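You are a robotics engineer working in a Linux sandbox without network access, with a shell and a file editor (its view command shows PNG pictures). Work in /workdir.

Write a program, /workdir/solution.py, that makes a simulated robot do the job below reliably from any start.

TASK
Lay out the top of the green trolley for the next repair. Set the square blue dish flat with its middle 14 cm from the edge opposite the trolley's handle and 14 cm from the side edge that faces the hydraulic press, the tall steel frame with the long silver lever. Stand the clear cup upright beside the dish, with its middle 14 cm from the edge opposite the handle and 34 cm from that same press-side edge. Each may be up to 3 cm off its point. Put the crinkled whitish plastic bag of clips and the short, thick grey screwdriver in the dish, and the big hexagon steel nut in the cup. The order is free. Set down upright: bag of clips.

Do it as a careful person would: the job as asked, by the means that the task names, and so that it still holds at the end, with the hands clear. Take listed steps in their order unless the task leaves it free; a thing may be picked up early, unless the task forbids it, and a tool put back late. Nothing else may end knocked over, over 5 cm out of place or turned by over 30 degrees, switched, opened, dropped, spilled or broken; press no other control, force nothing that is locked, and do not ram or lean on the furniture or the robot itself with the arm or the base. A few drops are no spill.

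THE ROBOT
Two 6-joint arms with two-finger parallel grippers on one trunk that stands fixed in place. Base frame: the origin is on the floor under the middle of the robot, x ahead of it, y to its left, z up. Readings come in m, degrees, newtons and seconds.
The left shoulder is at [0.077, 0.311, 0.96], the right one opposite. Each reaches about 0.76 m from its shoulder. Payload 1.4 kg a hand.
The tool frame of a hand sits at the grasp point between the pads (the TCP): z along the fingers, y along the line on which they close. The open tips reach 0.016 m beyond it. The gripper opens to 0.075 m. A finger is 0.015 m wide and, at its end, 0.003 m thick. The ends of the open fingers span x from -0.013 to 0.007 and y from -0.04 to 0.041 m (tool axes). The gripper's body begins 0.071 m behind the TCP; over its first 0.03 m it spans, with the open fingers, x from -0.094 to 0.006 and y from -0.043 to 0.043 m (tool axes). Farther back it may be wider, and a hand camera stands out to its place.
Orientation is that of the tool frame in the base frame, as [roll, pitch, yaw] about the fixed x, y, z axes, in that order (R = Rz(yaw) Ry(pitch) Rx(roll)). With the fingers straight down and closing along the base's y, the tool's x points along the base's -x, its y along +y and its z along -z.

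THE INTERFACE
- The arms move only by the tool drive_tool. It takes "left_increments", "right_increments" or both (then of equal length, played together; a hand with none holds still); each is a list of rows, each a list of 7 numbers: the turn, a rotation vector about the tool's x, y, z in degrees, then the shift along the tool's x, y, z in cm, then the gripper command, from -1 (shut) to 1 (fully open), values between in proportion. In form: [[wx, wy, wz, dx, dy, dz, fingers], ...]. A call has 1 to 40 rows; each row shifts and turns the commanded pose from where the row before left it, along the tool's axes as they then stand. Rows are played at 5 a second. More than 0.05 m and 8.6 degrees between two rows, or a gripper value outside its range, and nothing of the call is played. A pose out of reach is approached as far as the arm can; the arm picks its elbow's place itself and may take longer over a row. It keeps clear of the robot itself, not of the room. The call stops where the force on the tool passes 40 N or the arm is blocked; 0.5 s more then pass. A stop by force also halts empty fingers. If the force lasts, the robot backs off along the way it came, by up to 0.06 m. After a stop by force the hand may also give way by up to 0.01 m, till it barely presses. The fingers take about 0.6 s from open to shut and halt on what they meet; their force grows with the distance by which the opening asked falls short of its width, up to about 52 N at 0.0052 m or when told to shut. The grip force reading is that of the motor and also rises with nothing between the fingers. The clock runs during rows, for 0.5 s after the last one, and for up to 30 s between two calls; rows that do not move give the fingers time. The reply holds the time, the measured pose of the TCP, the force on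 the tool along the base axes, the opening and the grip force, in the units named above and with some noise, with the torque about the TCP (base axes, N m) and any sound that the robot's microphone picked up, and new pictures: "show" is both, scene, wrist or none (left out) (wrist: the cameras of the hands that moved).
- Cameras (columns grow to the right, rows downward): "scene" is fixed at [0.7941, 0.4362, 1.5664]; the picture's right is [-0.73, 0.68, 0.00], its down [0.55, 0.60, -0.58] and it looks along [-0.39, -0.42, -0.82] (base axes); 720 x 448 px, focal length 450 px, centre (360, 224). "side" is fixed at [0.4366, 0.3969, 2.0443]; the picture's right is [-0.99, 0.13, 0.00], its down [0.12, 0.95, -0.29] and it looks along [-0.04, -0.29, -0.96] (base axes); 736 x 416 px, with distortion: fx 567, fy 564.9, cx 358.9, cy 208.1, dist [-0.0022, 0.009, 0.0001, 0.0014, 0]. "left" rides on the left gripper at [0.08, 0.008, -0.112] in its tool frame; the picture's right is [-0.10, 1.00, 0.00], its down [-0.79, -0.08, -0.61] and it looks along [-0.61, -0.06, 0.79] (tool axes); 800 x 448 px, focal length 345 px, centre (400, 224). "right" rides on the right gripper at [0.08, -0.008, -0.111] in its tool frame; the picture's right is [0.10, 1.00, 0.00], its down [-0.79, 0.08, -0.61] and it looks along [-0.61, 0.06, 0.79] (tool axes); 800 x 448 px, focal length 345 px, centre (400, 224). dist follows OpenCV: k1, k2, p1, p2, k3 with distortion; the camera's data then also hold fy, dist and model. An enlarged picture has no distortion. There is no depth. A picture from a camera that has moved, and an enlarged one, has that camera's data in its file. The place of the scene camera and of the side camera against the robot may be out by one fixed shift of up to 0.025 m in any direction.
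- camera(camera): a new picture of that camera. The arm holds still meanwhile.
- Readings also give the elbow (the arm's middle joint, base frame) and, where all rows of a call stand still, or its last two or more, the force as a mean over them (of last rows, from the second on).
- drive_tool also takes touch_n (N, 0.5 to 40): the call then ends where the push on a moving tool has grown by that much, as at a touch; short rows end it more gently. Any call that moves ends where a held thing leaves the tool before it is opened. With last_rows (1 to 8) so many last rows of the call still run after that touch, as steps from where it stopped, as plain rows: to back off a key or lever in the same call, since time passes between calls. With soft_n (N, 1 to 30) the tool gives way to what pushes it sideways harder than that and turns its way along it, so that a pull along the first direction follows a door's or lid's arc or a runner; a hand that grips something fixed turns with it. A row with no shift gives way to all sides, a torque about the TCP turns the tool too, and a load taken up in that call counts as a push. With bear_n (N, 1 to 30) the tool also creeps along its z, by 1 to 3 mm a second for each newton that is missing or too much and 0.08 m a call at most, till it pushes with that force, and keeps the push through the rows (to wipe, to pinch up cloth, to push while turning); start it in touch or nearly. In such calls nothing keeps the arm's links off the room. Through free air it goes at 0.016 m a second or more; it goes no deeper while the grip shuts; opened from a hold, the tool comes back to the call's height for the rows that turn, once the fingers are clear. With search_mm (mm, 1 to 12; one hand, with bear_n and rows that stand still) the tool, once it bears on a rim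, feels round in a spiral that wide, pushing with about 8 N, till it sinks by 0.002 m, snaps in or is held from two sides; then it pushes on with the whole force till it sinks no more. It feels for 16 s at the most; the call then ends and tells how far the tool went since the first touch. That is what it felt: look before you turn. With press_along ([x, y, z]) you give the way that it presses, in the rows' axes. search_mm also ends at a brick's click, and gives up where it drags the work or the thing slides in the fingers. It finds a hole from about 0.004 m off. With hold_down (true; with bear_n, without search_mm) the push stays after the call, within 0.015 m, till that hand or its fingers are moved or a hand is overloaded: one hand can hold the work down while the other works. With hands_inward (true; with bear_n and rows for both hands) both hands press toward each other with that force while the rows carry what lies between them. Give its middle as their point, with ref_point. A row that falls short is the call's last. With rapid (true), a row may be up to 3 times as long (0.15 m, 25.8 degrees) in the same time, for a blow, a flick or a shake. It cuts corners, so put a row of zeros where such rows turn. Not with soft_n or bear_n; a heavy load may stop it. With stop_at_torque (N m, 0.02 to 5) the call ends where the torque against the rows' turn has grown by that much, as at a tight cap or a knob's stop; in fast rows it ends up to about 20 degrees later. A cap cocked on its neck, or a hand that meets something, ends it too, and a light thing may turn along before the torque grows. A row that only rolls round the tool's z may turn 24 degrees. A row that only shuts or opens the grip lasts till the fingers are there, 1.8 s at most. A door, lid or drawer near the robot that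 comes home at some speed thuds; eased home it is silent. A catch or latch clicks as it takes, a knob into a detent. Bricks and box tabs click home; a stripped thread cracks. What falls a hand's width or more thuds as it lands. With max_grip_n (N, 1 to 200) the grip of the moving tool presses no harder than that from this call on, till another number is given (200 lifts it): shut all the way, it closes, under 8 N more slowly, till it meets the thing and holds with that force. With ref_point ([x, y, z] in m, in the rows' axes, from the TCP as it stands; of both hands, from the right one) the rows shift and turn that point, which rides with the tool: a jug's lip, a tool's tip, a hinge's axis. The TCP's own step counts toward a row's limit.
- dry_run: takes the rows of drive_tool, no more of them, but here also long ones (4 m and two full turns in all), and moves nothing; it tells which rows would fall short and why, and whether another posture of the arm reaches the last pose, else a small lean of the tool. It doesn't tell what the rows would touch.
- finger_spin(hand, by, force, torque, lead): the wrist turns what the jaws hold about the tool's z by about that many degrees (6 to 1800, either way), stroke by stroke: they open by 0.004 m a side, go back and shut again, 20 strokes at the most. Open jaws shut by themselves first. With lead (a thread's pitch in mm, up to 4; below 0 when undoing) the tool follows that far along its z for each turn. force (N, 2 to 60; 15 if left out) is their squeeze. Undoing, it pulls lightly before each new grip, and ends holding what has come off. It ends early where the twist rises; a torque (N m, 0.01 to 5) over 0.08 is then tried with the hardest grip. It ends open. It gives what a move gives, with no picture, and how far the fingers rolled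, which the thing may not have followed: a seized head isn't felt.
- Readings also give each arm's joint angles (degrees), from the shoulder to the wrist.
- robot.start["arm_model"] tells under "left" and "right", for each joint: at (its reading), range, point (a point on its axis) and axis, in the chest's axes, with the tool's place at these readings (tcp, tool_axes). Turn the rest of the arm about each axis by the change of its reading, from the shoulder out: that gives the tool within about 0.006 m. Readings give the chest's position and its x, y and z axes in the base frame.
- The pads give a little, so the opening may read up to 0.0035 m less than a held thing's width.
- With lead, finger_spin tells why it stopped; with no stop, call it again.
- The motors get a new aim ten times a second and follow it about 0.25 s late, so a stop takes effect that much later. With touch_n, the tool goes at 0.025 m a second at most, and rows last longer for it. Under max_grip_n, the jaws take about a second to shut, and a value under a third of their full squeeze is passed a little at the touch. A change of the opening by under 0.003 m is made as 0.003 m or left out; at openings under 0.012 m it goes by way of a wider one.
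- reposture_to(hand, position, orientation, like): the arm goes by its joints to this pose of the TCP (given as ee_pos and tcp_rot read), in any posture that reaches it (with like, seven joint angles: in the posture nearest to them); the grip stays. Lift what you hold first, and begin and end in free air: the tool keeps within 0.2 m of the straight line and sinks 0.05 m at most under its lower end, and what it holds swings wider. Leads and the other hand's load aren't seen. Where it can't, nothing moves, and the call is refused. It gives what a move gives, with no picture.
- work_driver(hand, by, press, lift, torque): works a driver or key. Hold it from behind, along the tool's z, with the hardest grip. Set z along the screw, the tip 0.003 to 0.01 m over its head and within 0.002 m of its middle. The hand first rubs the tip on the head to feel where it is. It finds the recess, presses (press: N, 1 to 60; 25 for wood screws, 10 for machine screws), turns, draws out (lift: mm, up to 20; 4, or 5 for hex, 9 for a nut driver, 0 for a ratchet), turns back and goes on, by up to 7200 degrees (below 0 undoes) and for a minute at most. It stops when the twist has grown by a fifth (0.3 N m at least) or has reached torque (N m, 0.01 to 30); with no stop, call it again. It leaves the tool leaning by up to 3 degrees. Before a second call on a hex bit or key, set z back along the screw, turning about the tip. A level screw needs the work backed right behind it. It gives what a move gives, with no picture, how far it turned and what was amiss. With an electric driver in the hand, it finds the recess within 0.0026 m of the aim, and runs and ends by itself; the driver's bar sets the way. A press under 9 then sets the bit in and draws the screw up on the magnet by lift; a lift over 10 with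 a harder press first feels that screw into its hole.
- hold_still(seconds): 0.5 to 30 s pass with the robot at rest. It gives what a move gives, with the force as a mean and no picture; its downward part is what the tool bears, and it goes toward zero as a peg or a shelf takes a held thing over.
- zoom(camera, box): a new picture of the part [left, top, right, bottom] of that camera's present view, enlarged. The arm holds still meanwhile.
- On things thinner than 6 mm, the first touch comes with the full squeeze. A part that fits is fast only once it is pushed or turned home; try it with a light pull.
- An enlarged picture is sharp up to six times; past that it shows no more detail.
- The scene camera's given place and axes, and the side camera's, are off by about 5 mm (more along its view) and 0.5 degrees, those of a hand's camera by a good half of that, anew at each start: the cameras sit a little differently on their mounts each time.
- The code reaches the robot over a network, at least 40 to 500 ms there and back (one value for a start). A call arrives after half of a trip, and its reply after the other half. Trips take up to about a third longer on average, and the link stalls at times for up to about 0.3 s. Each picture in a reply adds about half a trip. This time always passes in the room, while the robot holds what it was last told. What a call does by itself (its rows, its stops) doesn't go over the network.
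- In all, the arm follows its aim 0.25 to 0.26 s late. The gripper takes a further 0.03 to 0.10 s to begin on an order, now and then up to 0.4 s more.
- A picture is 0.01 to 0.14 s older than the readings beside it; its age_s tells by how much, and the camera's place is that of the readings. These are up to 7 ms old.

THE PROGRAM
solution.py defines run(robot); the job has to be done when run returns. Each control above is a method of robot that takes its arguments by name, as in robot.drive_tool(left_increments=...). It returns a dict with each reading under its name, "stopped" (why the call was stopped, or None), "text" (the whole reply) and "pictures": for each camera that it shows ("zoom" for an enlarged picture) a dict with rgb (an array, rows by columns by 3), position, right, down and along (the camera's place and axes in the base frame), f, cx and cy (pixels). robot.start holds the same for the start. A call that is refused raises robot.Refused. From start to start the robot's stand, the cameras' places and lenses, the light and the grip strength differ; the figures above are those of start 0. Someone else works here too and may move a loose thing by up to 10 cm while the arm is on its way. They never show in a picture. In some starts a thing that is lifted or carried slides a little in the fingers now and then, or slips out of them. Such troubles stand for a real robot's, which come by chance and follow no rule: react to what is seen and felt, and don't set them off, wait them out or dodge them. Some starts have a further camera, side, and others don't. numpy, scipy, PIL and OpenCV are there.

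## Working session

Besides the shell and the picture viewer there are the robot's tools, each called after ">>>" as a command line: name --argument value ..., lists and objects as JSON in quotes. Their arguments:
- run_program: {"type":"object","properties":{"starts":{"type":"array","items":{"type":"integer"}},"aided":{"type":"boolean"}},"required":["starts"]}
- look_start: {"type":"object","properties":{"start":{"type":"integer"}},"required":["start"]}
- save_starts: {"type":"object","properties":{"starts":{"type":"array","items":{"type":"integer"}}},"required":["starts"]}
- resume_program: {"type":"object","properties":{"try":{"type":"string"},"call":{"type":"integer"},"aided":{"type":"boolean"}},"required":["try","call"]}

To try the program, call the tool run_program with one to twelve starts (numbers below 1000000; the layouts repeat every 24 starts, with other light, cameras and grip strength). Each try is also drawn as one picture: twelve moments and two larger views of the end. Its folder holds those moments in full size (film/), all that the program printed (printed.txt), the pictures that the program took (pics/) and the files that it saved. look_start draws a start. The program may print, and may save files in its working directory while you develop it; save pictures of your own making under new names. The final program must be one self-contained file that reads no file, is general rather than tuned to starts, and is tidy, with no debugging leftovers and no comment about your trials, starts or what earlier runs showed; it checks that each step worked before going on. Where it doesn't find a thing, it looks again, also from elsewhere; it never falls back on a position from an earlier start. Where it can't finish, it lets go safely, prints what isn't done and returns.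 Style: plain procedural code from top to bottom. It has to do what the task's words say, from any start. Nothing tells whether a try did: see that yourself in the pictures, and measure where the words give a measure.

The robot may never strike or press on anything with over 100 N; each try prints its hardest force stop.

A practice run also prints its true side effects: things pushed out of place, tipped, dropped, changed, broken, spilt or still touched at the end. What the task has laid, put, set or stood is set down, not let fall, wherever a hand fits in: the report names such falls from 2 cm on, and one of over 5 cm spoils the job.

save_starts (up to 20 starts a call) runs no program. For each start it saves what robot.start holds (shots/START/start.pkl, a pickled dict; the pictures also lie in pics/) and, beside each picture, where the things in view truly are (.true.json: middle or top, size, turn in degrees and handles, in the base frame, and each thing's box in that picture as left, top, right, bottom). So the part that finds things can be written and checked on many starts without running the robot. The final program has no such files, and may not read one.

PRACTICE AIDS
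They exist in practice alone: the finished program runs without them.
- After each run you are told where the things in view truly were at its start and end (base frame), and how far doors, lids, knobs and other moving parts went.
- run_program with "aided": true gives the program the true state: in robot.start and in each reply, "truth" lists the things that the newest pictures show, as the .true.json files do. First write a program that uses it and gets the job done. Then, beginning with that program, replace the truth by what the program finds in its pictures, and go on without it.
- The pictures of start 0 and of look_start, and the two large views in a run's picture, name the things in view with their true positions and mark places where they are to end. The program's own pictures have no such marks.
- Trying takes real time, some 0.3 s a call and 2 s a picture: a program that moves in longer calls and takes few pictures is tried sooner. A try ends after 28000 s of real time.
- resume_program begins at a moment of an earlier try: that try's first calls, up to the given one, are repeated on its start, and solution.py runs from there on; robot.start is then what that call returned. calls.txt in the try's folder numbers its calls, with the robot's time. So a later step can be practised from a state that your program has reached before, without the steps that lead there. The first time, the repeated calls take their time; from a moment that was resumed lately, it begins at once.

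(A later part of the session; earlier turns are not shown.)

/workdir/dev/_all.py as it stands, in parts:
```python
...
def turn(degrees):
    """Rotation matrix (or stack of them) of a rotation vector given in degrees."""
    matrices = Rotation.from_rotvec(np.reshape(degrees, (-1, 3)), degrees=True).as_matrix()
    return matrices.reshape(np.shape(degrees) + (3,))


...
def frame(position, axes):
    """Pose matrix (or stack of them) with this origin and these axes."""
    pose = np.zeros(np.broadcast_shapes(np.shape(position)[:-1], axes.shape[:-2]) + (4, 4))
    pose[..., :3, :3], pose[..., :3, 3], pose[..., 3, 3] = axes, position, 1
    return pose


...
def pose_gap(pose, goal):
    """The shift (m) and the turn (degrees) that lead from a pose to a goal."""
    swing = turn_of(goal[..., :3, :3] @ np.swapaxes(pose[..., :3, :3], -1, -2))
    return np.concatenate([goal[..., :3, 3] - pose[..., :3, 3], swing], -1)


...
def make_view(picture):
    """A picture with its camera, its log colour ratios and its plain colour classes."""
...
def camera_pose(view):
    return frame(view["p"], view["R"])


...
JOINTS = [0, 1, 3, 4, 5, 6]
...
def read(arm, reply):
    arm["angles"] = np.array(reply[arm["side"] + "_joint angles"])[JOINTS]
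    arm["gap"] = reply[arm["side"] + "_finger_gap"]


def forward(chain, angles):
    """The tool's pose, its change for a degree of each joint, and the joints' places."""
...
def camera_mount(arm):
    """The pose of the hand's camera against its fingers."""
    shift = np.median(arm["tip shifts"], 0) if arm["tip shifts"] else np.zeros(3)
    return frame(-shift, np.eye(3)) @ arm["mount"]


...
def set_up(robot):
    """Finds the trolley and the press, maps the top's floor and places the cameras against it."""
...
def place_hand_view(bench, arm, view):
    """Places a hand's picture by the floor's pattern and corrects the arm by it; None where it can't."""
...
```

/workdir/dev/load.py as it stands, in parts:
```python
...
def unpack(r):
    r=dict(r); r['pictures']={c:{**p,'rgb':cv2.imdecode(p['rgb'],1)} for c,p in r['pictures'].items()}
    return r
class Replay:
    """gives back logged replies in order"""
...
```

View /workdir/start0/pics/000_scene.png

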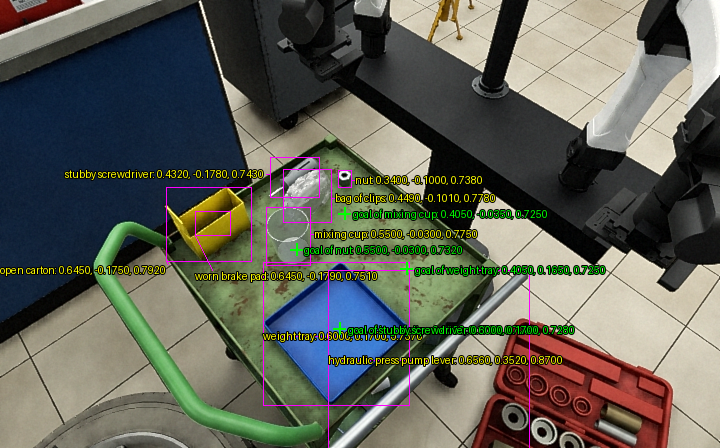

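```bash
cd /workdir && cat runs/007_start0/trace.txt | cut -c1-210 | head -230; cat dev/t_lag2.py; ls runs/007_start0 runs/007_start0/pics | head -40
```

```text
[2]   hand view l (211, 0.97) [-9.  14.5 -4.9] [ 1.2  0.8 -1.8] 0
[2]   hand view r (269, 0.95) [ 4.  -5.5  1. ] [-5.1  1.2  1.2] 1
[3]   hand view l (210, 0.96) [-0.2  0.   0.3] [ 0. -0.  0.] 0
[4]   hand view r (270, 0.95) [-0.1  0.3 -0. ] [-0.1 -0.   0.1] 2
[6] locate 4 dis[0,0]16/26/41/63 car[1,1]18/33/35/42 cup[-1,0]87/55/93/114 nut[0,0]0/129/124/126 bag[0,1]33/74/69/33 scr[1,-1]0/62/68/40 
[6] PLAN dish [ 0.085  0.135  0.    -0.065] left pick [-0.012  0.137  0.024] [-90. -10.] put [-0.202  0.127  0.024] [-90. -10.] via [-0.107  0.132  0.036]
[7] drive r t16 [-0.258 -0.428  0.29 ] [0. 0. 0.] err [-0.6 -0.3 -0.7] [ 0.1  0.3 -0.1] F [-2.3, 2.5, -2.6] gap 0.0749 
[8] drive l t21 [-0.012  0.137  0.19 ] [-90. -10.   0.] err [0.4 0.5 0.6] [ 0.1 -0.3 -0.1] F [0.9, -0.5, 0.7] gap 0.0749 
[9]   hand view l (204, 0.94) [-3.8 -5.9  3.5] [ 1.3 -0.1  0.1] 1
[11] locate 3 dis[0,0]36/25/62 car[1,0]0/31/48 cup[0,0]77/57/109 nut[0,1]0/125/0 bag[0,1]30/70/8 scr[0,-1]1/70/29 
[12] drive l t26 [-0.012  0.137  0.06 ] [-90. -10.   0.] err [0.1 0.2 0.7] [-0.1 -0.2  0.1] F [-0.8, -1.5, 2.2] gap 0.0308 
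[13]   hand view l (170, 0.97) [ 1.8 -2.5  0.2] [-0.1  0.  -0.2] 2
[15] locate 3 dis[-1,0]33/17/48 car[1,0]9/31/48 cup[0,-1]4/102/112 nut[1,-2]0/119/47 bag[1,1]5/68/20 scr[0,-1]0/68/42 
[16] drive l t30 [-0.013  0.136  0.052] [-90. -10.   0.] err [-0.   0.6 -1.4] [-0.1  0.2  0.2] F [0.3, -1.0, 2.2] gap 0.0308 
[17] drive l t32 [-0.013  0.136  0.024] [-90. -10.   0.] err [-1.6  1.1 -1.1] [ 0.5  0.2 -0.1] F [-1.2, 0.1, 0.7] gap 0.0308 
[18]   hand view l (134, 0.99) [ 0.9  0.9 -0.3] [-0.1  0.   0.1] 3
[18] locate 1 dis[-1,-2]22 
[19] drive l t34 [-0.013  0.134  0.024] [-90. -10.  -0.] err [ 1.  -0.1 -1. ] [-0.1 -0.2  0.1] F [-0.8, 0.2, -2.0] gap 0.0308 
[20] fingers 0 {'max_grip_n': 40} -> 0.0028 52.0 [-0.013  0.134  0.024]
[21] drive l t37 [-0.011  0.136  0.036] [-90. -10.   0.] err [-3.8  0.8 -6.6] [0.1 1.2 0.1] F [-0.3, 0.1, -3.7] gap 0.0028 
[22] drive l t41 [-0.202  0.127  0.036] [-90. -10.   0.] err [-9.7  3.2 -1.3] [0.2 2.  0.1] F [2.9, -0.6, -4.5] gap 0.0028 
[23]      truth dish [-0.112  0.13   0.021] yaw 0.0 tilt 2 foot 0.004
[23]   hand view l (63, 0.97) [ 2.4 -0.3  0.3] [ 0.3 -0.  -0.1] 3
[25] locate 3 car[1,2]7/41/37 cup[0,-1]11/106/115 nut[0,0]0/124/125 bag[0,1]17/68/31 scr[0,-1]0/68/42 
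[26] drive l t44 [-0.202  0.127  0.036] [-90. -10.   0.] err [-6.6  2.9 -1.6] [0.5 1.4 0.1] F [0.0, -0.5, -2.6] gap 0.0028 
[27] drive l t45 [-0.202  0.127  0.036] [-90. -10.   0.] err [-3.3  1.1 -0.7] [0.2 0.5 0. ] F [2.7, -1.4, -5.1] gap 0.0028 
[28] drive l t46 [-0.202  0.127  0.036] [-90. -10.   0.] err [-2.7  2.  -0.7] [0.2 0.5 0. ] F [0.0, -0.7, -4.8] gap 0.0028 
[29] drive l t47 [-0.202  0.127  0.036] [-90. -10.   0.] err [-0.6 -0.5  0.5] [-0.   0.2 -0.1] F [-0.1, 1.3, -3.5] gap 0.0028 
[30] drive l t49 [-0.202  0.127  0.017] [-90. -10.   0.] err [-1.7  3.1  4. ] [0.5 0.2 0.2] F [-1.6, -0.2, 8.5] gap 0.0028 
[31] drive l t50 [-0.202  0.127  0.011] [-90. -10.   0.] err [-2.4  1.9  9.1] [0.5 0.7 0. ] F [-5.8, 4.2, 17.1] gap 0.0028 
[32]   !! drive_tool stopped in row 1 (left hand): the force on the tool passed its limit at 40 N (the readings are from after the stop); the commanded pose is now the measured one ['stops so far: 1, the hardes
[32] fingers 0.02 {} -> 0.0196 0.1 [-0.204  0.128  0.019]
[33]   !! drive_tool None ['stops so far: 1, the hardest at 40 N']
[33] drive l t53 [-0.204  0.128  0.054] [-90. -10.  -1.] err [ 1.7 -0.4 -1.3] [-0.2 -0.4  0. ] F [-0.2, -1.2, -4.6] gap 0.0199 
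[34]   !! drive_tool None ['stops so far: 1, the hardest at 40 N']
[34] drive l t55 [-0.204  0.128  0.2  ] [-90. -10.  -1.] err [-2.6  1.6 -0.4] [-0.2 -0.3 -0.1] F [-0.1, -0.1, -2.5] gap 0.0199 
[35]   !! drive_tool None ['stops so far: 1, the hardest at 40 N']
[35] drive l t61 [-0.258  0.332  0.29 ] [0. 0. 0.] err [-3.9  0.5 -3.7] [-0.6  1.   0.4] F [-2.4, -1.1, -1.5] gap 0.0745 
[36]   !! drive_tool None ['stops so far: 1, the hardest at 40 N']
[36]      truth dish [-0.105  0.128  0.012] yaw 0.0 tilt 0 foot 0.000
[36]   hand view l (107, 0.88) [1.6 0.3 0.6] [ 0.3 -0.4 -0.5] 3
[38] locate 3 dis[0,0]65/35/61 car[2,1]17/36/41 cup[-1,0]52/92/113 nut[0,1]126/125/124 bag[0,1]45/70/31 scr[0,-1]6/68/42 
[38] PLAN bag [-0.066 -0.135  0.     2.015] left pick [-0.07  -0.135  0.065] [  2. -30.] put [-0.109  0.178  0.068] [  0. -30.] via [-0.169  0.012  0.111]
[39]   !! drive_tool None ['stops so far: 1, the hardest at 40 N']
[39] drive l t70 [-0.07  -0.135  0.19 ] [  2. -30.  -0.] err [-1.6 -1.9  2. ] [-0.7 -0.7 -0.1] F [-3.6, 4.9, -1.5] gap 0.0745 
[40]   !! drive_tool None ['stops so far: 1, the hardest at 40 N']
[40]   hand view l (149, 0.96) [ 0.4  4.6 -4.2] [1.2 0.3 0.5] 4
[42] locate 3 dis[0,0]5/36/61 car[1,0]47/27/41 cup[-1,0]116/95/115 nut[2,2]0/82/121 bag[1,2]31/43/32 scr[2,-1]15/0/32 
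[43]   !! drive_tool None ['stops so far: 1, the hardest at 40 N']
[43] drive l t74 [-0.069 -0.134  0.138] [  2. -30.   0.] err [-0.8  1.4 -5.3] [0.6 0.3 0.2] F [2.8, -3.0, -0.1] gap 0.0745 
[44]   !! drive_tool None ['stops so far: 1, the hardest at 40 N']
[44]   hand view l (137, 0.96) [-1.4 -1.8 -1.2] [ 0.3  0.  -0.2] 4
[46] locate 3 dis[-1,0]7/36/61 car[1,0]47/27/42 cup[0,0]51/100/117 nut[2,3]0/41/121 bag[1,2]40/37/29 scr[4,1]31/0/26 
[47]   !! drive_tool None ['stops so far: 1, the hardest at 40 N']
[47] drive l t78 [-0.069 -0.134  0.13 ] [  3. -30.  -0.] err [-1.6  1.1 -4.6] [0.3 0.6 0.1] F [1.1, -1.4, -0.4] gap 0.0745 
[48]   !! drive_tool None ['stops so far: 1, the hardest at 40 N']
[48] drive l t79 [-0.069 -0.134  0.13 ] [  3. -30.  -0.] err [ 0.3 -0.3 -1.6] [ 0.1 -0.3  0.1] F [-1.6, 2.0, -1.3] gap 0.0745 
[49]   !! drive_tool None ['stops so far: 1, the hardest at 40 N']
[49] drive l t82 [-0.069 -0.134  0.065] [  3. -30.  -0.] err [-0.8  2.5 -4.3] [0.7 0.2 0.2] F [-4.3, 4.9, 2.2] gap 0.0745 
[50]   !! drive_tool None ['stops so far: 1, the hardest at 40 N']
[50]   hand view l (120, 0.95) [ 0.1 -0.3  1.6] [-0.1  0.1 -0. ] 5
[50] locate 1 bag[-1,2]37 
[51]   !! drive_tool None ['stops so far: 1, the hardest at 40 N']
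[51] drive l t84 [-0.071 -0.134  0.065] [  3. -30.   0.] err [-2.1 -0.5 -4.9] [0.  0.4 0.3] F [-3.3, 3.5, -0.1] gap 0.0745 
[52]   !! drive_tool None ['stops so far: 1, the hardest at 40 N']
[52] drive l t85 [-0.071 -0.134  0.065] [  3. -30.   0.] err [-1.3  1.  -4.8] [ 0.3  0.3 -0.1] F [-1.7, 2.0, -1.8] gap 0.0745 
[53]   !! drive_tool None ['stops so far: 1, the hardest at 40 N']
[53] drive l t86 [-0.071 -0.134  0.065] [  3. -30.   0.] err [-0.2  1.  -1.3] [0.1 0.2 0.2] F [-1.8, 2.3, -2.8] gap 0.0745 
[54]   !! drive_tool None ['stops so far: 1, the hardest at 40 N']
[54] fingers 0 {'max_grip_n': 14} -> 0.0479 13.6 [-0.069 -0.133  0.069]
[55]   !! drive_tool None ['stops so far: 1, the hardest at 40 N']
[55] drive l t91 [-0.068 -0.134  0.114] [  3. -30.  -0.] err [-1.6  1.5 -7.1] [0.4 0.6 0.4] F [-1.7, 0.7, -2.7] gap 0.0479 
[56]   !! drive_tool None ['stops so far: 1, the hardest at 40 N']
[56] drive l t96 [-0.107  0.179  0.117] [  1. -30.  -0.] err [-2.2  1.2  0.7] [ 0.5 -0.2 -0.4] F [4.7, -1.8, -1.5] gap 0.0473 
[57]   !! drive_tool None ['stops so far: 1, the hardest at 40 N']
[57]      truth bag [-0.106  0.179  0.103] yaw 88.0 tilt 3 foot 0.050
[57]   hand view l (110, 1.0) [ 1.1 -0.9  2.1] [-0.2 -0.1  0.2] 5
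[59] locate 3 dis[2,0]37/37/48 car[1,0]15/31/41 cup[0,-1]53/104/129 nut[0,1]0/124/125 scr[0,-1]0/68/66 
[60]   !! drive_tool None ['stops so far: 1, the hardest at 40 N']
[60] drive l t100 [-0.107  0.179  0.084] [  1. -30.  -0.] err [-4.8  1.3 -5. ] [ 0.1  0.7 -0.1] F [-0.5, -1.2, 3.3] gap 0.0473 
[61]   !! drive_tool None ['stops so far: 1, the hardest at 40 N']
[61] drive l t101 [-0.107  0.179  0.084] [  1. -30.  -0.] err [-4.6  1.8 -3.8] [0.4 0.8 0.4] F [-0.3, 0.9, -3.2] gap 0.0473 
[62]   !! drive_tool None ['stops so far: 1, the hardest at 40 N']
[62] drive l t102 [-0.107  0.179  0.084] [  1. -30.  -0.] err [-0.3  0.  -0.6] [-0.1 -0.  -0.1] F [-1.1, -0.6, -2.3] gap 0.0473 
[63]   !! drive_tool None ['stops so far: 1, the hardest at 40 N']
[63] drive l t104 [-0.107  0.179  0.065] [  1. -30.  -0.] err [ 6.6 -2.4  7. ] [-0.5 -2.   0. ] F [-2.2, 1.0, 6.9] gap 0.0473 
[64]   !! drive_tool None ['stops so far: 1, the hardest at 40 N']
[64] fingers 0.075 {} -> 0.0749 0.0 [-0.109  0.18   0.063]
[65]   !! drive_tool None ['stops so far: 1, the hardest at 40 N']
[65] drive l t107 [-0.109  0.18   0.098] [  1. -31.  -0.] err [-3.6  0.9 -3. ] [ 0.3  0.4 -0. ] F [3.0, 0.0, -3.1] gap 0.0749 
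[66]   !! drive_tool None ['stops so far: 1, the hardest at 40 N']
[66] drive l t109 [-0.109  0.18   0.2  ] [  1. -31.  -0.] err [-1.5  1.4 -1.2] [0.1 0.2 0.1] F [-0.2, -0.3, -3.7] gap 0.0749 
[67]   !! drive_tool None ['stops so far: 1, the hardest at 40 N']
[67] drive l t112 [-0.258  0.332  0.29 ] [0. 0. 0.] err [-3.1 -0.5  1. ] [0.1 0.6 0.2] F [-1.1, -2.2, -3.0] gap 0.0749 
[68]   !! drive_tool None ['stops so far: 1, the hardest at 40 N']
[68]      truth bag [-0.097  0.18   0.057] yaw 89.0 tilt 0 foot 0.004
[68]   hand view l (152, 0.92) [-0.3  0.8 -1.5] [-0.4 -0.4 -0.1] 5
[70] locate 3 dis[0,0]66/34/61 car[2,1]19/34/40 cup[-1,0]51/95/126 nut[0,1]126/124/125 bag[0,1]40/79/75 scr[0,-1]31/68/65 
[70] PLAN screwdriver [-0.083 -0.214  0.     3.968] right pick [-0.103 -0.216  0.023] [  4. -20.] put [-0.125  0.084  0.026] [  0. -20.] via [-0.154 -0.069  0.069]
[71]   !! drive_tool None ['stops so far: 1, the hardest at 40 N']
[71] drive r t118 [-0.103 -0.216  0.19 ] [  4. -20.   0.] err [-1.1 -1.1 -3. ] [-0.3  0.3 -0.3] F [-3.0, -2.5, -1.0] gap 0.0749 
[72]   !! drive_tool None ['stops so far: 1, the hardest at 40 N']
[72]   hand view r (203, 0.94) [-0.8  0.2 -1.9] [0.7 0.6 0.3] 3
[74] locate 3 dis[0,1]29/36/61 car[1,3]42/41/31 cup[0,0]50/101/128 nut[0,1]0/125/124 bag[0,1]3/79/76 scr[1,0]40/65/62 
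[75]   !! drive_tool None ['stops so far: 1, the hardest at 40 N']
[75] drive r t124 [-0.103 -0.215  0.074] [  4. -20.   0.] err [-2.8 -1.7 -2.8] [-0.4  0.3 -0.5] F [-1.8, -1.8, 3.8] gap 0.0581 
[76]   !! drive_tool None ['stops so far: 1, the hardest at 40 N']
[76]   hand view r (174, 0.94) [ 2.1 -0.7  2.6] [-0.  -0.1  0.1] 3
[78] locate 3 dis[-1,1]17/35/62 car[1,0]43/30/41 cup[0,-1]9/105/129 nut[0,0]64/125/125 bag[0,1]0/79/76 scr[1,0]62/31/50 
[79]   !! drive_tool None ['stops so far: 1, the hardest at 40 N']
[79] drive r t127 [-0.103 -0.215  0.066] [  4. -20.   0.] err [-3.1 -0.9 -3.3] [-0.3  0.4 -0.2] F [-2.7, -1.1, 2.5] gap 0.0581 
[80]   !! drive_tool None ['stops so far: 1, the hardest at 40 N']
[80] drive r t128 [-0.103 -0.215  0.066] [  4. -20.   0.] err [-2.7 -1.9 -2.2] [-0.1  0.6  0. ] F [-4.7, -1.3, -0.2] gap 0.0581 
[81]   !! drive_tool None ['stops so far: 1, the hardest at 40 N']
[81] drive r t129 [-0.103 -0.215  0.066] [  4. -20.   0.] err [2.7 1.  0.7] [ 0.  -0.7 -0.2] F [0.0, 0.9, -1.4] gap 0.0581 
[82]   !! drive_tool None ['stops so far: 1, the hardest at 40 N']
[82] drive r t130 [-0.103 -0.215  0.066] [  4. -20.   0.] err [ 1.5 -0.4  0.1] [ 0.  -0.3 -0.2] F [2.6, 1.6, -1.0] gap 0.0581 
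[83]   !! drive_tool None ['stops so far: 1, the hardest at 40 N']
[83] drive r t133 [-0.103 -0.215  0.023] [  4. -20.   0.] err [-2.8  0.1 -3.2] [-0.   0.3  0.3] F [-0.3, 0.6, 1.4] gap 0.0581 
[84]   !! drive_tool None ['stops so far: 1, the hardest at 40 N']
[84]   hand view r (116, 0.94) [0.9 0.2 1.8] [-0.1  0.   0.1] 3
[84] locate 1 scr[1,0]63 
[85]   !! drive_tool None ['stops so far: 1, the hardest at 40 N']
[85] drive r t135 [-0.103 -0.214  0.023] [  3. -20.   0.] err [-1.5 -1.9 -0.7] [-0.2  0.3 -0.1] F [-3.1, 0.3, -0.4] gap 0.0581 
[86]   !! drive_tool None ['stops so far: 1, the hardest at 40 N']
[86] drive r t136 [-0.103 -0.214  0.023] [  3. -20.   0.] err [1.1 0.5 0.1] [-0.1 -0.2 -0.2] F [-4.3, -3.2, 1.4] gap 0.0581 
[87]   !! drive_tool None ['stops so far: 1, the hardest at 40 N']
[87] fingers 0 {'max_grip_n': 25} -> 0.0413 25.5 [-0.101 -0.213  0.024]
[88]   !! drive_tool None ['stops so far: 1, the hardest at 40 N']
[88] drive r t140 [-0.101 -0.214  0.069] [  4. -20.  -0.] err [-3.6 -2.4 -5. ] [-0.4  0.9 -0.5] F [1.8, 1.0, -2.6] gap 0.0413 
[89]   !! drive_tool None ['stops so far: 1, the hardest at 40 N']
[89] drive r t144 [-0.123  0.085  0.072] [ -0. -20.  -0.] err [ 0.2 -1.5 -4.6] [-0.4  0.3 -0.3] F [-5.5, -9.3, -0.3] gap 0.0409 
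[90]   !! drive_tool None ['stops so far: 1, the hardest at 40 N']
[90]      truth screwdriver [-0.095  0.075  0.057] yaw 0.0 tilt 7 foot 0.036
[90]   hand view r (103, 0.94) [ 9.3 -8.5 -4.6] [-2.  -0.  -0.2] 3
[92] locate 3 dis[0,0]8/27/52 car[1,0]24/30/43 cup[0,0]35/100/127 nut[0,0]0/0/125 bag[3,2]27/71/74 
[93]   !! drive_tool None ['stops so far: 1, the hardest at 40 N']
[93] drive r t148 [-0.123  0.085  0.039] [ -0. -20.  -0.] err [-3.1 -2.9 -7.1] [-0.9  0.6 -0.5] F [3.4, 4.5, -1.8] gap 0.0409 
[94]   !! drive_tool None ['stops so far: 1, the hardest at 40 N']
[94] drive r t149 [-0.123  0.085  0.039] [ -0. -20.  -0.] err [-0.5 -1.9 -6.8] [-0.   0.4 -0.1] F [1.8, 1.8, -1.9] gap 0.0409 
[95]   !! drive_tool None ['stops so far: 1, the hardest at 40 N']
[95] drive r t150 [-0.123  0.085  0.039] [ -0. -20.  -0.] err [-0.6 -1.3  0.1] [-0.5  0.1 -0. ] F [1.2, 1.7, -1.7] gap 0.0409 
[96]   !! drive_tool None ['stops so far: 1, the hardest at 40 N']
[96] drive r t152 [-0.123  0.085  0.02 ] [ -0. -20.  -0.] err [-2.  -2.5  7.9] [-0.6  0.3  0.4] F [-2.1, -2.8, 4.3] gap 0.0409 
[97]   !! drive_tool None ['stops so far: 1, the hardest at 40 N']
[97] fingers 0.054 {} -> 0.0539 0.1 [-0.124  0.085  0.02 ]
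[98]   !! drive_tool None ['stops so far: 1, the hardest at 40 N']
[98] drive r t155 [-0.124  0.085  0.055] [  0. -21.  -0.] err [-1.7 -2.4 -8.6] [-0.7  0.9  0.1] F [-1.3, -0.4, -3.1] gap 0.0539 
[99]   !! drive_tool None ['stops so far: 1, the hardest at 40 N']
[99] drive r t158 [-0.124  0.085  0.2  ] [  0. -21.  -0.] err [-4.4 -2.7 -8.6] [ 0.5 -0.4  0.1] F [-0.4, 0.5, -1.1] gap 0.0539 
[100]   !! drive_tool None ['stops so far: 1, the hardest at 40 N']
[100] drive r t163 [-0.258 -0.428  0.29 ] [0. 0. 0.] err [-2.7 -0.3 -1.7] [-0.2  0.9  0.4] F [-2.2, 2.4, -2.9] gap 0.0749 
[101]   !! drive_tool None ['stops so far: 1, the hardest at 40 N']
[101]      truth screwdriver [-0.107  0.08   0.022] yaw 1.0 tilt 0 foot 0.004
[101]   hand view r (191, 0.95) [ 1.6  8.  -0.1] [ 0.5  0.1 -0.1] 3
[103] locate 3 dis[0,1]39/37/61 car[1,2]0/43/36 cup[0,-1]38/108/127 nut[0,0]126/124/125 bag[0,2]8/79/76 scr[-1,-1]24/76/75 
[103] PLAN cup [ 0.035 -0.066  0.     0.   ] right pick [ 0.022 -0.028  0.095] [ 15. -20.] put [-0.119 -0.036  0.095] [ 15. -20.] via [-0.049 -0.032  0.107]
[104]   !! drive_tool None ['stops so far: 1, the hardest at 40 N']
[104] drive r t172 [ 0.022 -0.028  0.19 ] [ 15. -20.   0.] err [ -8.7  -8.7 -14.8] [ 0.4 -1.2 -0.6] F [6.7, 3.8, 0.0] gap 0.0749 
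[105]   !! drive_tool None ['stops so far: 1, the hardest at 40 N']
[105]   hand view r (140, 0.97) [-13.   -2.9  -6.2] [-0.4  1.3 -0. ] 4
[107] locate 3 dis[0,1]13/36/62 car[0,0]34/4/40 cup[-1,0]128/2/105 nut[-3,1]0/118/94 bag[0,1]6/79/76 scr[-1,-1]7/75/76 
[108]   !! drive_tool None ['stops so far: 1, the hardest at 40 N']
[108] drive r t176 [ 0.021 -0.027  0.135] [ 15. -20.   0.] err [-1.2 -2.6 -0.1] [ 1.1 -1.9 -0.2] F [3.5, 0.8, -0.4] gap 0.035 
[109]   !! drive_tool None ['stops so far: 1, the hardest at 40 N']
[109]   hand view r (125, 0.95) [-2.9  2.3 -0.6] [0.  0.  0.3] 5
[111] locate 3 dis[0,1]7/36/62 car[0,3]16/23/34 cup[-1,0]117/5/56 nut[0,0]0/125/126 bag[0,2]4/79/77 scr[-1,-1]3/76/78 
[112]   !! drive_tool None ['stops so far: 1, the hardest at 40 N']
[112] drive r t180 [ 0.021 -0.026  0.127] [ 15. -20.   0.] err [1.8 0.5 2.3] [ 1.6 -2.6 -0. ] F [-2.7, -0.6, 1.5] gap 0.0259 
[113]   !! drive_tool None ['stops so far: 1, the hardest at 40 N']
[113] drive r t181 [ 0.021 -0.026  0.127] [ 15. -20.   0.] err [ -5.1  -3.1 -12. ] [ 0.4 -0.3 -0.1] F [-4.5, -2.1, -1.3] gap 0.0259 
[114]   !! drive_tool None ['stops so far: 1, the hardest at 40 N']
[114] drive r t183 [ 0.021 -0.026  0.127] [ 15. -20.   0.] err [-2.8 -1.6 -8.8] [ 0.5 -1.2  0. ] F [6.4, 3.0, -2.2] gap 0.0259 
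[115]   !! drive_tool None ['stops so far: 1, the hardest at 40 N']
[115] drive r t184 [ 0.021 -0.026  0.127] [ 15. -20.   0.] err [-1.5 -2.8 -2.7] [ 0.9 -1.5 -0.1] F [-3.0, -0.7, -1.1] gap 0.0259 
[116]   !! drive_tool None ['stops so far: 1, the hardest at 40 N']
[116] drive r t186 [ 0.021 -0.026  0.095] [ 15. -20.   0.] err [ 3.1  1.6 -1.3] [ 0.7 -1.2  0.2] F [3.7, 3.1, -1.5] gap 0.0259 
[117]   !! drive_tool None ['stops so far: 1, the hardest at 40 N']
[117]   hand view r (113, 0.97) [-0.  -1.7 -0.3] [-0.   0.3 -0.2] 5
[117] locate 1 cup[-1,0]99 
[118]   !! drive_tool None ['stops so far: 1, the hardest at 40 N']
[118] drive r t188 [ 0.021 -0.026  0.095] [ 15. -20.   0.] err [-1.6 -1.8  2.3] [ 0.2 -0.1 -0.4] F [-1.9, -1.9, 2.9] gap 0.0259 
[119]   !! drive_tool None ['stops so far: 1, the hardest at 40 N']
[119] drive r t189 [ 0.021 -0.026  0.095] [ 15. -20.   0.] err [ -4.6  -3.1 -17.3] [-0.8  1.  -0. ] F [4.1, 2.6, -1.5] gap 0.0259 
[120]   !! drive_tool None ['stops so far: 1, the hardest at 40 N']
[120] drive r t190 [ 0.021 -0.026  0.095] [ 15. -20.   0.] err [-1.7 -0.7  3. ] [ 0.3 -0.3  0.2] F [0.9, -0.9, -1.0] gap 0.0259 
[121]   !! drive_tool None ['stops so far: 1, the hardest at 40 N']
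[121] drive r t192 [ 0.021 -0.026  0.095] [ 15. -20.   0.] err [3.5 1.6 1.5] [ 0.7 -1.5 -0.3] F [-1.7, -1.8, 1.0] gap 0.0259 
[122]   !! drive_tool None ['stops so far: 1, the hardest at 40 N']
[122] fingers 0 {'max_grip_n': 14} -> 0.0049 17.4 [ 0.025 -0.024  0.093]
[123]   !! drive_tool None ['stops so far: 1, the hardest at 40 N']
[123] drive r t196 [ 0.026 -0.026  0.105] [ 15. -22.   0.] err [-1.9 -2.7  1.8] [-0.   0.1 -0.2] F [2.5, 2.0, -1.8] gap 0.0049 
[124]   !! drive_tool None ['stops so far: 1, the hardest at 40 N']
[124] drive r t198 [-0.114 -0.034  0.105] [ 15. -22.   0.] err [-2.7 -2.8 -8.4] [-1.   0.6 -0.2] F [5.3, 4.6, -1.0] gap 0.0049 
[125]   !! drive_tool None ['stops so far: 1, the hardest at 40 N']
[125]      truth cup [-0.092 -0.081  0.057] yaw 4.0 tilt 1 foot 0.006
[125]   hand view r (97, 0.97) [12.  -7.   3.5] [ 0.2 -1.4 -0.2] 5
[127] locate 3 dis[0,1]35/36/61 car[1,0]36/27/40 nut?[0,0]0/125/126 bag[0,2]21/78/77 scr[-1,0]42/73/70 
[128]   !! drive_tool None ['stops so far: 1, the hardest at 40 N']
[128] drive r t201 [-0.114 -0.034  0.105] [ 15. -22.   0.] err [-0.7 -0.8 -2.5] [-0.4  0.2 -0.5] F [0.7, -0.4, -3.3] gap 0.0049 
[129]   !! drive_tool None ['stops so far: 1, the hardest at 40 N']
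[129] drive r t203 [-0.114 -0.034  0.086] [ 15. -22.   0.] err [1.1 0.9 5.7] [ 0.5 -0.  -0.2] F [-1.3, -0.5, 6.8] gap 0.0049 
[130]   !! drive_tool None ['stops so far: 1, the hardest at 40 N']
[130] fingers 0.024 {} -> 0.0241 0.1 [-0.115 -0.035  0.084]
[131]   !! drive_tool None ['stops so far: 1, the hardest at 40 N']
[131] drive r t206 [-0.115 -0.035  0.119] [ 15. -21.   0.] err [-1.  -1.  -6.1] [-0.6  0.6  0.1] F [0.0, 0.2, -2.1] gap 0.0241 
[132]   !! drive_tool None ['stops so far: 1, the hardest at 40 N']
[132] drive r t208 [-0.115 -0.035  0.2  ] [ 15. -21.   0.] err [-0.   0.2  1.1] [ 0.1 -0.   0.2] F [-0.6, -1.0, -3.8] gap 0.0241 
[133]   !! drive_tool None ['stops so far: 1, the hardest at 40 N']
[133] drive r t212 [-0.258 -0.428  0.29 ] [0. 0. 0.] err [-2.   0.6 -1.3] [-0.4  0.8 -0.3] F [-1.6, 2.9, -2.5] gap 0.0745 
[134]   !! drive_tool None ['stops so far: 1, the hardest at 40 N']
[134]      truth cup [-0.101 -0.069  0.05 ] yaw 4.0 tilt 0 foot 0.000
[134]   hand view r (208, 0.94) [-1.7 11.3 -3.2] [-0.3 -0.5  0. ] 5
[136] locate 3 dis[0,1]25/37/61 car[1,2]0/41/36 cup[-1,0]122/95/115 nut[-1,0]125/124/11 bag[0,1]7/79/76 scr[-1,-1]18/76/75 
[136] PLAN nut [ -0.176  -0.135   0.    -27.009] right pick [-0.178 -0.137  0.033] [ 33. -20.] put [-0.103 -0.072  0.083] [ 60. -20.] via [-0.141 -0.104  0.178]
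[137]   !! drive_tool None ['stops so far: 1, the hardest at 40 N']
[137] drive r t218 [-0.178 -0.137  0.19 ] [ 33. -20.   0.] err [ 0.6 -0.1 -2.6] [-0.3 -0.1 -0.6] F [-2.5, -2.2, -0.8] gap 0.0745 
[138]   !! drive_tool None ['stops so far: 1, the hardest at 40 N']
[138]   hand view r (243, 0.95) [  5.5 -11.4  -1.1] [-0.7  0.2 -0.1] 5
[140] locate 3 dis[0,1]40/37/62 car[1,0]41/28/40 cup[-1,-1]121/99/115 nut[-1,1]116/113/8 bag[0,2]19/78/77 scr[-1,-1]22/76/76 
[141]   !! drive_tool None ['stops so far: 1, the hardest at 40 N']
[141] drive r t223 [-0.178 -0.135  0.062] [ 40. -20.   0.] err [-2.2  0.1 -3.6] [-0.6  0.4  0.1] F [-1.0, -1.7, 2.3] gap 0.0508 
[142]   !! drive_tool None ['stops so far: 1, the hardest at 40 N']
[142]   hand view r (113, 0.93) [ 0.9 -4.2  3.8] [-0.2  0.   0.1] 5
[144] locate 3 dis[0,1]22/37/60 car[1,1]51/32/40 cup[0,-1]16/97/118 nut[-1,-2]128/0/10 bag[0,1]4/79/75 scr[-1,-1]0/76/77 
[145]   !! drive_tool None ['stops so far: 1, the hardest at 40 N']
[145] drive r t228 [-0.179 -0.138  0.054] [ 20. -20.   0.] err [-3.6 -3.1 -5. ] [-0.9  0.3 -0.5] F [0.0, -2.5, 1.0] gap 0.0508 
[146]   !! drive_tool None ['stops so far: 1, the hardest at 40 N']
[146] drive r t229 [-0.179 -0.138  0.054] [ 20. -20.   0.] err [-1.3 -2.3 -1.8] [-0.7  0.3 -0.3] F [0.1, -0.7, -2.8] gap 0.0508 
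[147]   !! drive_tool None ['stops so far: 1, the hardest at 40 N']
exec(open('dev/load.py').read())
np.set_printoptions(precision=2,suppress=True,linewidth=220)
def records(run):
    L=pickle.load(open(f'runs/{run}/log.pkl','rb')); s=L[0][2]
    for side in ('left','right'):
        a=make_arm(s,side,np.eye(4)); P=forward(a['told'],a['aim'])[0]; out=[]
        for i,(n,k,r) in enumerate(L):
            if side+'_increments' not in k: continue
            q0,aim0=a['angles'],a['aim']; aims=[aim0]
            for row in k[side+'_increments']:
                P=P@frame(np.array(row[3:6])/100,turn(np.array(row[:3]))); aims.append(inverse({**a['told'],'range':a['told']['range']+[[-3],[3]]},P,aims[-1])[0])
            read(a,r); a['aim']=aims[-1]
            if r['stopped']: a['aim']=a['angles']; P=forward(a['told'],a['aim'])[0]; continue
            out.append((i,q0,aim0,np.array(aims),a['angles'],r[side+'_finger_gap'],k[side+'_increments'][-1][-1]))
        yield side,a,out
if __name__=='__main__':
  im=np.full((1600,1800,3),255,np.uint8); n=0
  for run in sys.argv[1:]:
    for side,a,out in records(run):
        for j in range(6):
            cv2.rectangle(im,(j*300,n*400),(j*300+300,n*400+400),(0,0,0)); cv2.line(im,(j*300+150,n*400),(j*300+150,n*400+400),(180,)*3)
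            for k in range(-2,3): cv2.line(im,(j*300,n*400+200-k*100),(j*300+300,n*400+200-k*100),(200,)*3)
            for i,q0,aim0,aims,q,gap,g in out:
                if len(aims)<=2 or np.abs(aims[-1]-aims[0]).max()<1e-3: continue
                d=q[j]-q0[j]; end=aims[-1,j]-aims[max(0,len(aims)*2//3-1),j]
                if abs(d)>2 and d*end<0: continue
                cv2.circle(im,(int(j*300+150+np.arcsinh(d*4)*26),int(n*400+200-(aims[-1,j]-q[j])*100)),3,(0,0,255) if g==-1 else (255,0,0),-1)
        n+=1
  cv2.imwrite('dev/t.png',im)
runs/007_start0:
calls.txt
film
film.png
log.pkl
pics
printed.txt
solution.py
trace.txt

runs/007_start0/pics:
000_left.json
000_left.png
000_right.json
000_right.png
000_scene.json
000_scene.png
000_side.json
000_side.png
001_zoom.json
001_zoom.png
002_zoom.json
002_zoom.png
003_left.json
003_left.png
005_right.json
005_right.png
006_zoom.json
006_zoom.png
007_zoom.json
007_zoom.png
012_left.json
012_left.png
013_zoom.json
013_zoom.png
014_zoom.json
014_zoom.png
017_left.json
017_left.png
018_zoom.json
```

```bash
cd /workdir && cat > dev/t_back.py <<'EOF'
exec(open('dev/load.py').read())
# gather sightings with the history of the joint readings
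out={}
for run in sys.argv[1:]:
    rb=Replay(run); b=set_up(rb); L=rb.L
    for a in b['arms']:
        s=a['side']; hist=[np.array(L[0][2][s+'_joint angles'])[JOINTS]]; rec=[]
        for i,(n,k,r) in enumerate(L):
            if n!='drive_tool' or s+'_increments' not in k: continue
            read(a,r); a['fingers']=k[s+'_increments'][-1][-1]; hist.append(a['angles'])
            if k.get('show'):
                v=place_hand_view(b,a,make_view(unpack(r)['pictures'][s]))
                if v is not None: rec.append((i,len(hist)-1,camera_pose(v),v['matches'],a['fingers'],a['gap']))
        out[run,s]=dict(told=a['told'],mount=a['mount'],tip=camera_mount(a),hist=np.array(hist),rec=rec,first=a['sightings'][0])
        print(run,s,len(rec),flush=True)
pickle.dump(out,open('dev/back.pkl','wb'))
EOF
time python3 dev/t_back.py 006_start0 006_start2 007_start0 007_start2 005_start1 005_start11 005_start14 005_start22
```

```text
006_start0 left 14
006_start0 right 1
006_start2 left 6
006_start2 right 1
007_start0 left 11
007_start0 right 24
007_start2 left 16
007_start2 right 26Traceback (most recent call last):
  File "/workdir/dev/t_back.py", line 5, in <module>
    rb=Replay(run); b=set_up(rb); L=rb.L
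  File "<string>", line 21, in __init__
IndexError: tuple index out of range

real	0m31.461s
user	0m31.193s
sys	0m1.213s
```

```bash
cd /workdir && time python3 dev/t_back.py 006_start0 006_start2 007_start0 007_start2 >/dev/null; cat > dev/t_back2.py <<'EOF'
exec(open('dev/load.py').read())
np.set_printoptions(precision=2,suppress=True,linewidth=220)
D=pickle.load(open('dev/back.pkl','rb'))
def slack(hist,w):
    s=np.zeros(6); out=[s]
    for a,b in zip(hist,hist[1:]):
        s=np.clip(s+(b-a)/w,-1,1); out.append(s)
    return np.array(out)
for key,d in D.items():
    if len(d['rec'])<10: continue
    for mode in ('off','back','back+sag'):
        def res(x):
            S=slack(d['hist'],np.maximum(np.abs(x[15:21]),0.15))
            R=[]
            for i,h,cam,m,f,g in d['rec']:
                q=d['hist'][h]
                _,rates,pts=forward(d['told'],q)
                dq=x[:6]-(x[15:21]*S[h] if mode!='off' else 0)
                if 'sag' in mode:
                    dq=dq-x[21:27]*rates[2]/0.007
                T=frame(x[6:9],np.eye(3))@forward(d['told'],q+dq)[0]@frame(x[9:12],turn(x[12:15]))
                R.append(pose_gap(T,cam@np.linalg.inv(d['tip']))/np.repeat([0.001,0.25],3))
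            return np.r_[np.ravel(R),x/np.r_[[2.5]*6,[0.015]*3,[0.003]*3,[1]*3,[1]*6,[1]*6]]
        s=least_squares(res,np.r_[np.zeros(15),[0.3]*6,np.zeros(6)],x_scale=np.r_[[1]*6,[0.003]*6,[1]*15],loss='soft_l1')
        r=res(s.x)[:-27].reshape(-1,6)*np.repeat([1,0.25],3)
        print(key,mode,'rms',np.sqrt((r**2).mean(0)),'off',s.x[:6],'back',s.x[15:21] if mode!='off' else '',s.x[21:] if 'sag' in mode else '')
EOF
python3 dev/t_back2.py
```

```text
('006_start0', 'left') off rms [0.6  0.72 0.59 0.13 0.07 0.23] off [ 0.73  0.05 -0.62 -0.06  2.57 -0.71] back  
('006_start0', 'left') back rms [0.34 0.39 0.58 0.14 0.08 0.05] off [ 0.84 -0.24 -0.51  0.07  2.4  -0.72] back [ 0.15 -0.12 -0.02 -0.    0.03  0.12] 
('006_start0', 'left') back+sag rms [0.31 0.38 0.58 0.14 0.07 0.05] off [ 0.84 -0.48 -0.59  0.07  2.35 -0.73] back [ 0.15 -0.04 -0.02  0.    0.03  0.12] [0.   0.25 0.25 0.04 0.31 0.  ]
('007_start0', 'left') off rms [0.63 0.94 1.42 0.24 0.27 0.21] off [ 0.51  0.29 -0.64  0.69  2.34 -1.23] back  
('007_start0', 'left') back rms [0.46 0.74 1.47 0.25 0.19 0.13] off [ 0.39  0.32 -0.74  0.53  2.33 -1.36] back [ 0.12  0.01  0.    0.25 -0.06  0.1 ] 
('007_start0', 'left') back+sag rms [0.42 0.49 1.11 0.25 0.19 0.12] off [ 0.54 -0.79 -0.38  0.58  2.46 -1.18] back [ 0.12  0.12  0.02  0.12 -0.04  0.1 ] [ 0.    0.84 -0.13  0.28  0.04  0.02]
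('007_start0', 'right') off rms [6.11 1.72 3.67 0.43 0.62 0.19] off [ 0.21  0.6  -0.39  4.57  3.29 -0.9 ] back  
('007_start0', 'right') back rms [4.96 1.71 2.58 0.51 0.4  0.22] off [ 0.21  0.31  0.55  3.8   3.7  -0.94] back [0.2  0.06 0.81 0.6  0.06 0.1 ] 
('007_start0', 'right') back+sag rms [5.51 1.45 1.81 0.56 0.18 0.21] off [ 0.58 -2.48  0.33  4.27  3.38 -0.68] back [ 0.19  0.07 -0.01  0.08 -0.01  0.09] [-0.    2.29 -0.3   1.06  1.38  0.05]
('007_start2', 'left') off rms [0.93 1.45 1.65 0.31 0.23 0.19] off [-0.55  0.2  -0.24  0.68  0.94  0.34] back  
('007_start2', 'left') back rms [1.16 1.28 1.56 0.25 0.18 0.18] off [-0.53  0.38 -0.47  0.55  1.03  0.31] back [0.14 0.05 0.05 0.28 0.05 0.03] 
('007_start2', 'left') back+sag rms [0.87 0.95 0.86 0.21 0.16 0.15] off [ 0.   -1.37  0.23  0.6   1.24  0.82] back [ 0.14  0.04  0.01 -0.03  0.02  0.03] [-0.    1.01  0.14  1.17 -0.37  0.01]
('007_start2', 'right') off rms [1.24 1.84 0.94 0.38 0.63 0.13] off [-0.9   0.69 -0.4  -0.69  0.55  0.56] back  
('007_start2', 'right') back rms [1.   1.71 0.94 0.42 0.23 0.1 ] off [-0.77  0.7  -0.64  0.01  0.4   0.5 ] back [ 0.14  0.01  0.14  0.2   0.77 -0.05] 
('007_start2', 'right') back+sag rms [0.99 1.32 0.62 0.37 0.21 0.09] off [-0.78 -0.7  -0.34 -0.38  0.06  0.51] back [ 0.12  0.05  0.06  0.05  0.67 -0.03] [-0.    0.78  0.69  0.43  1.25  0.01]
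real	0m30.950s
user	0m30.845s
sys	0m1.042s
```

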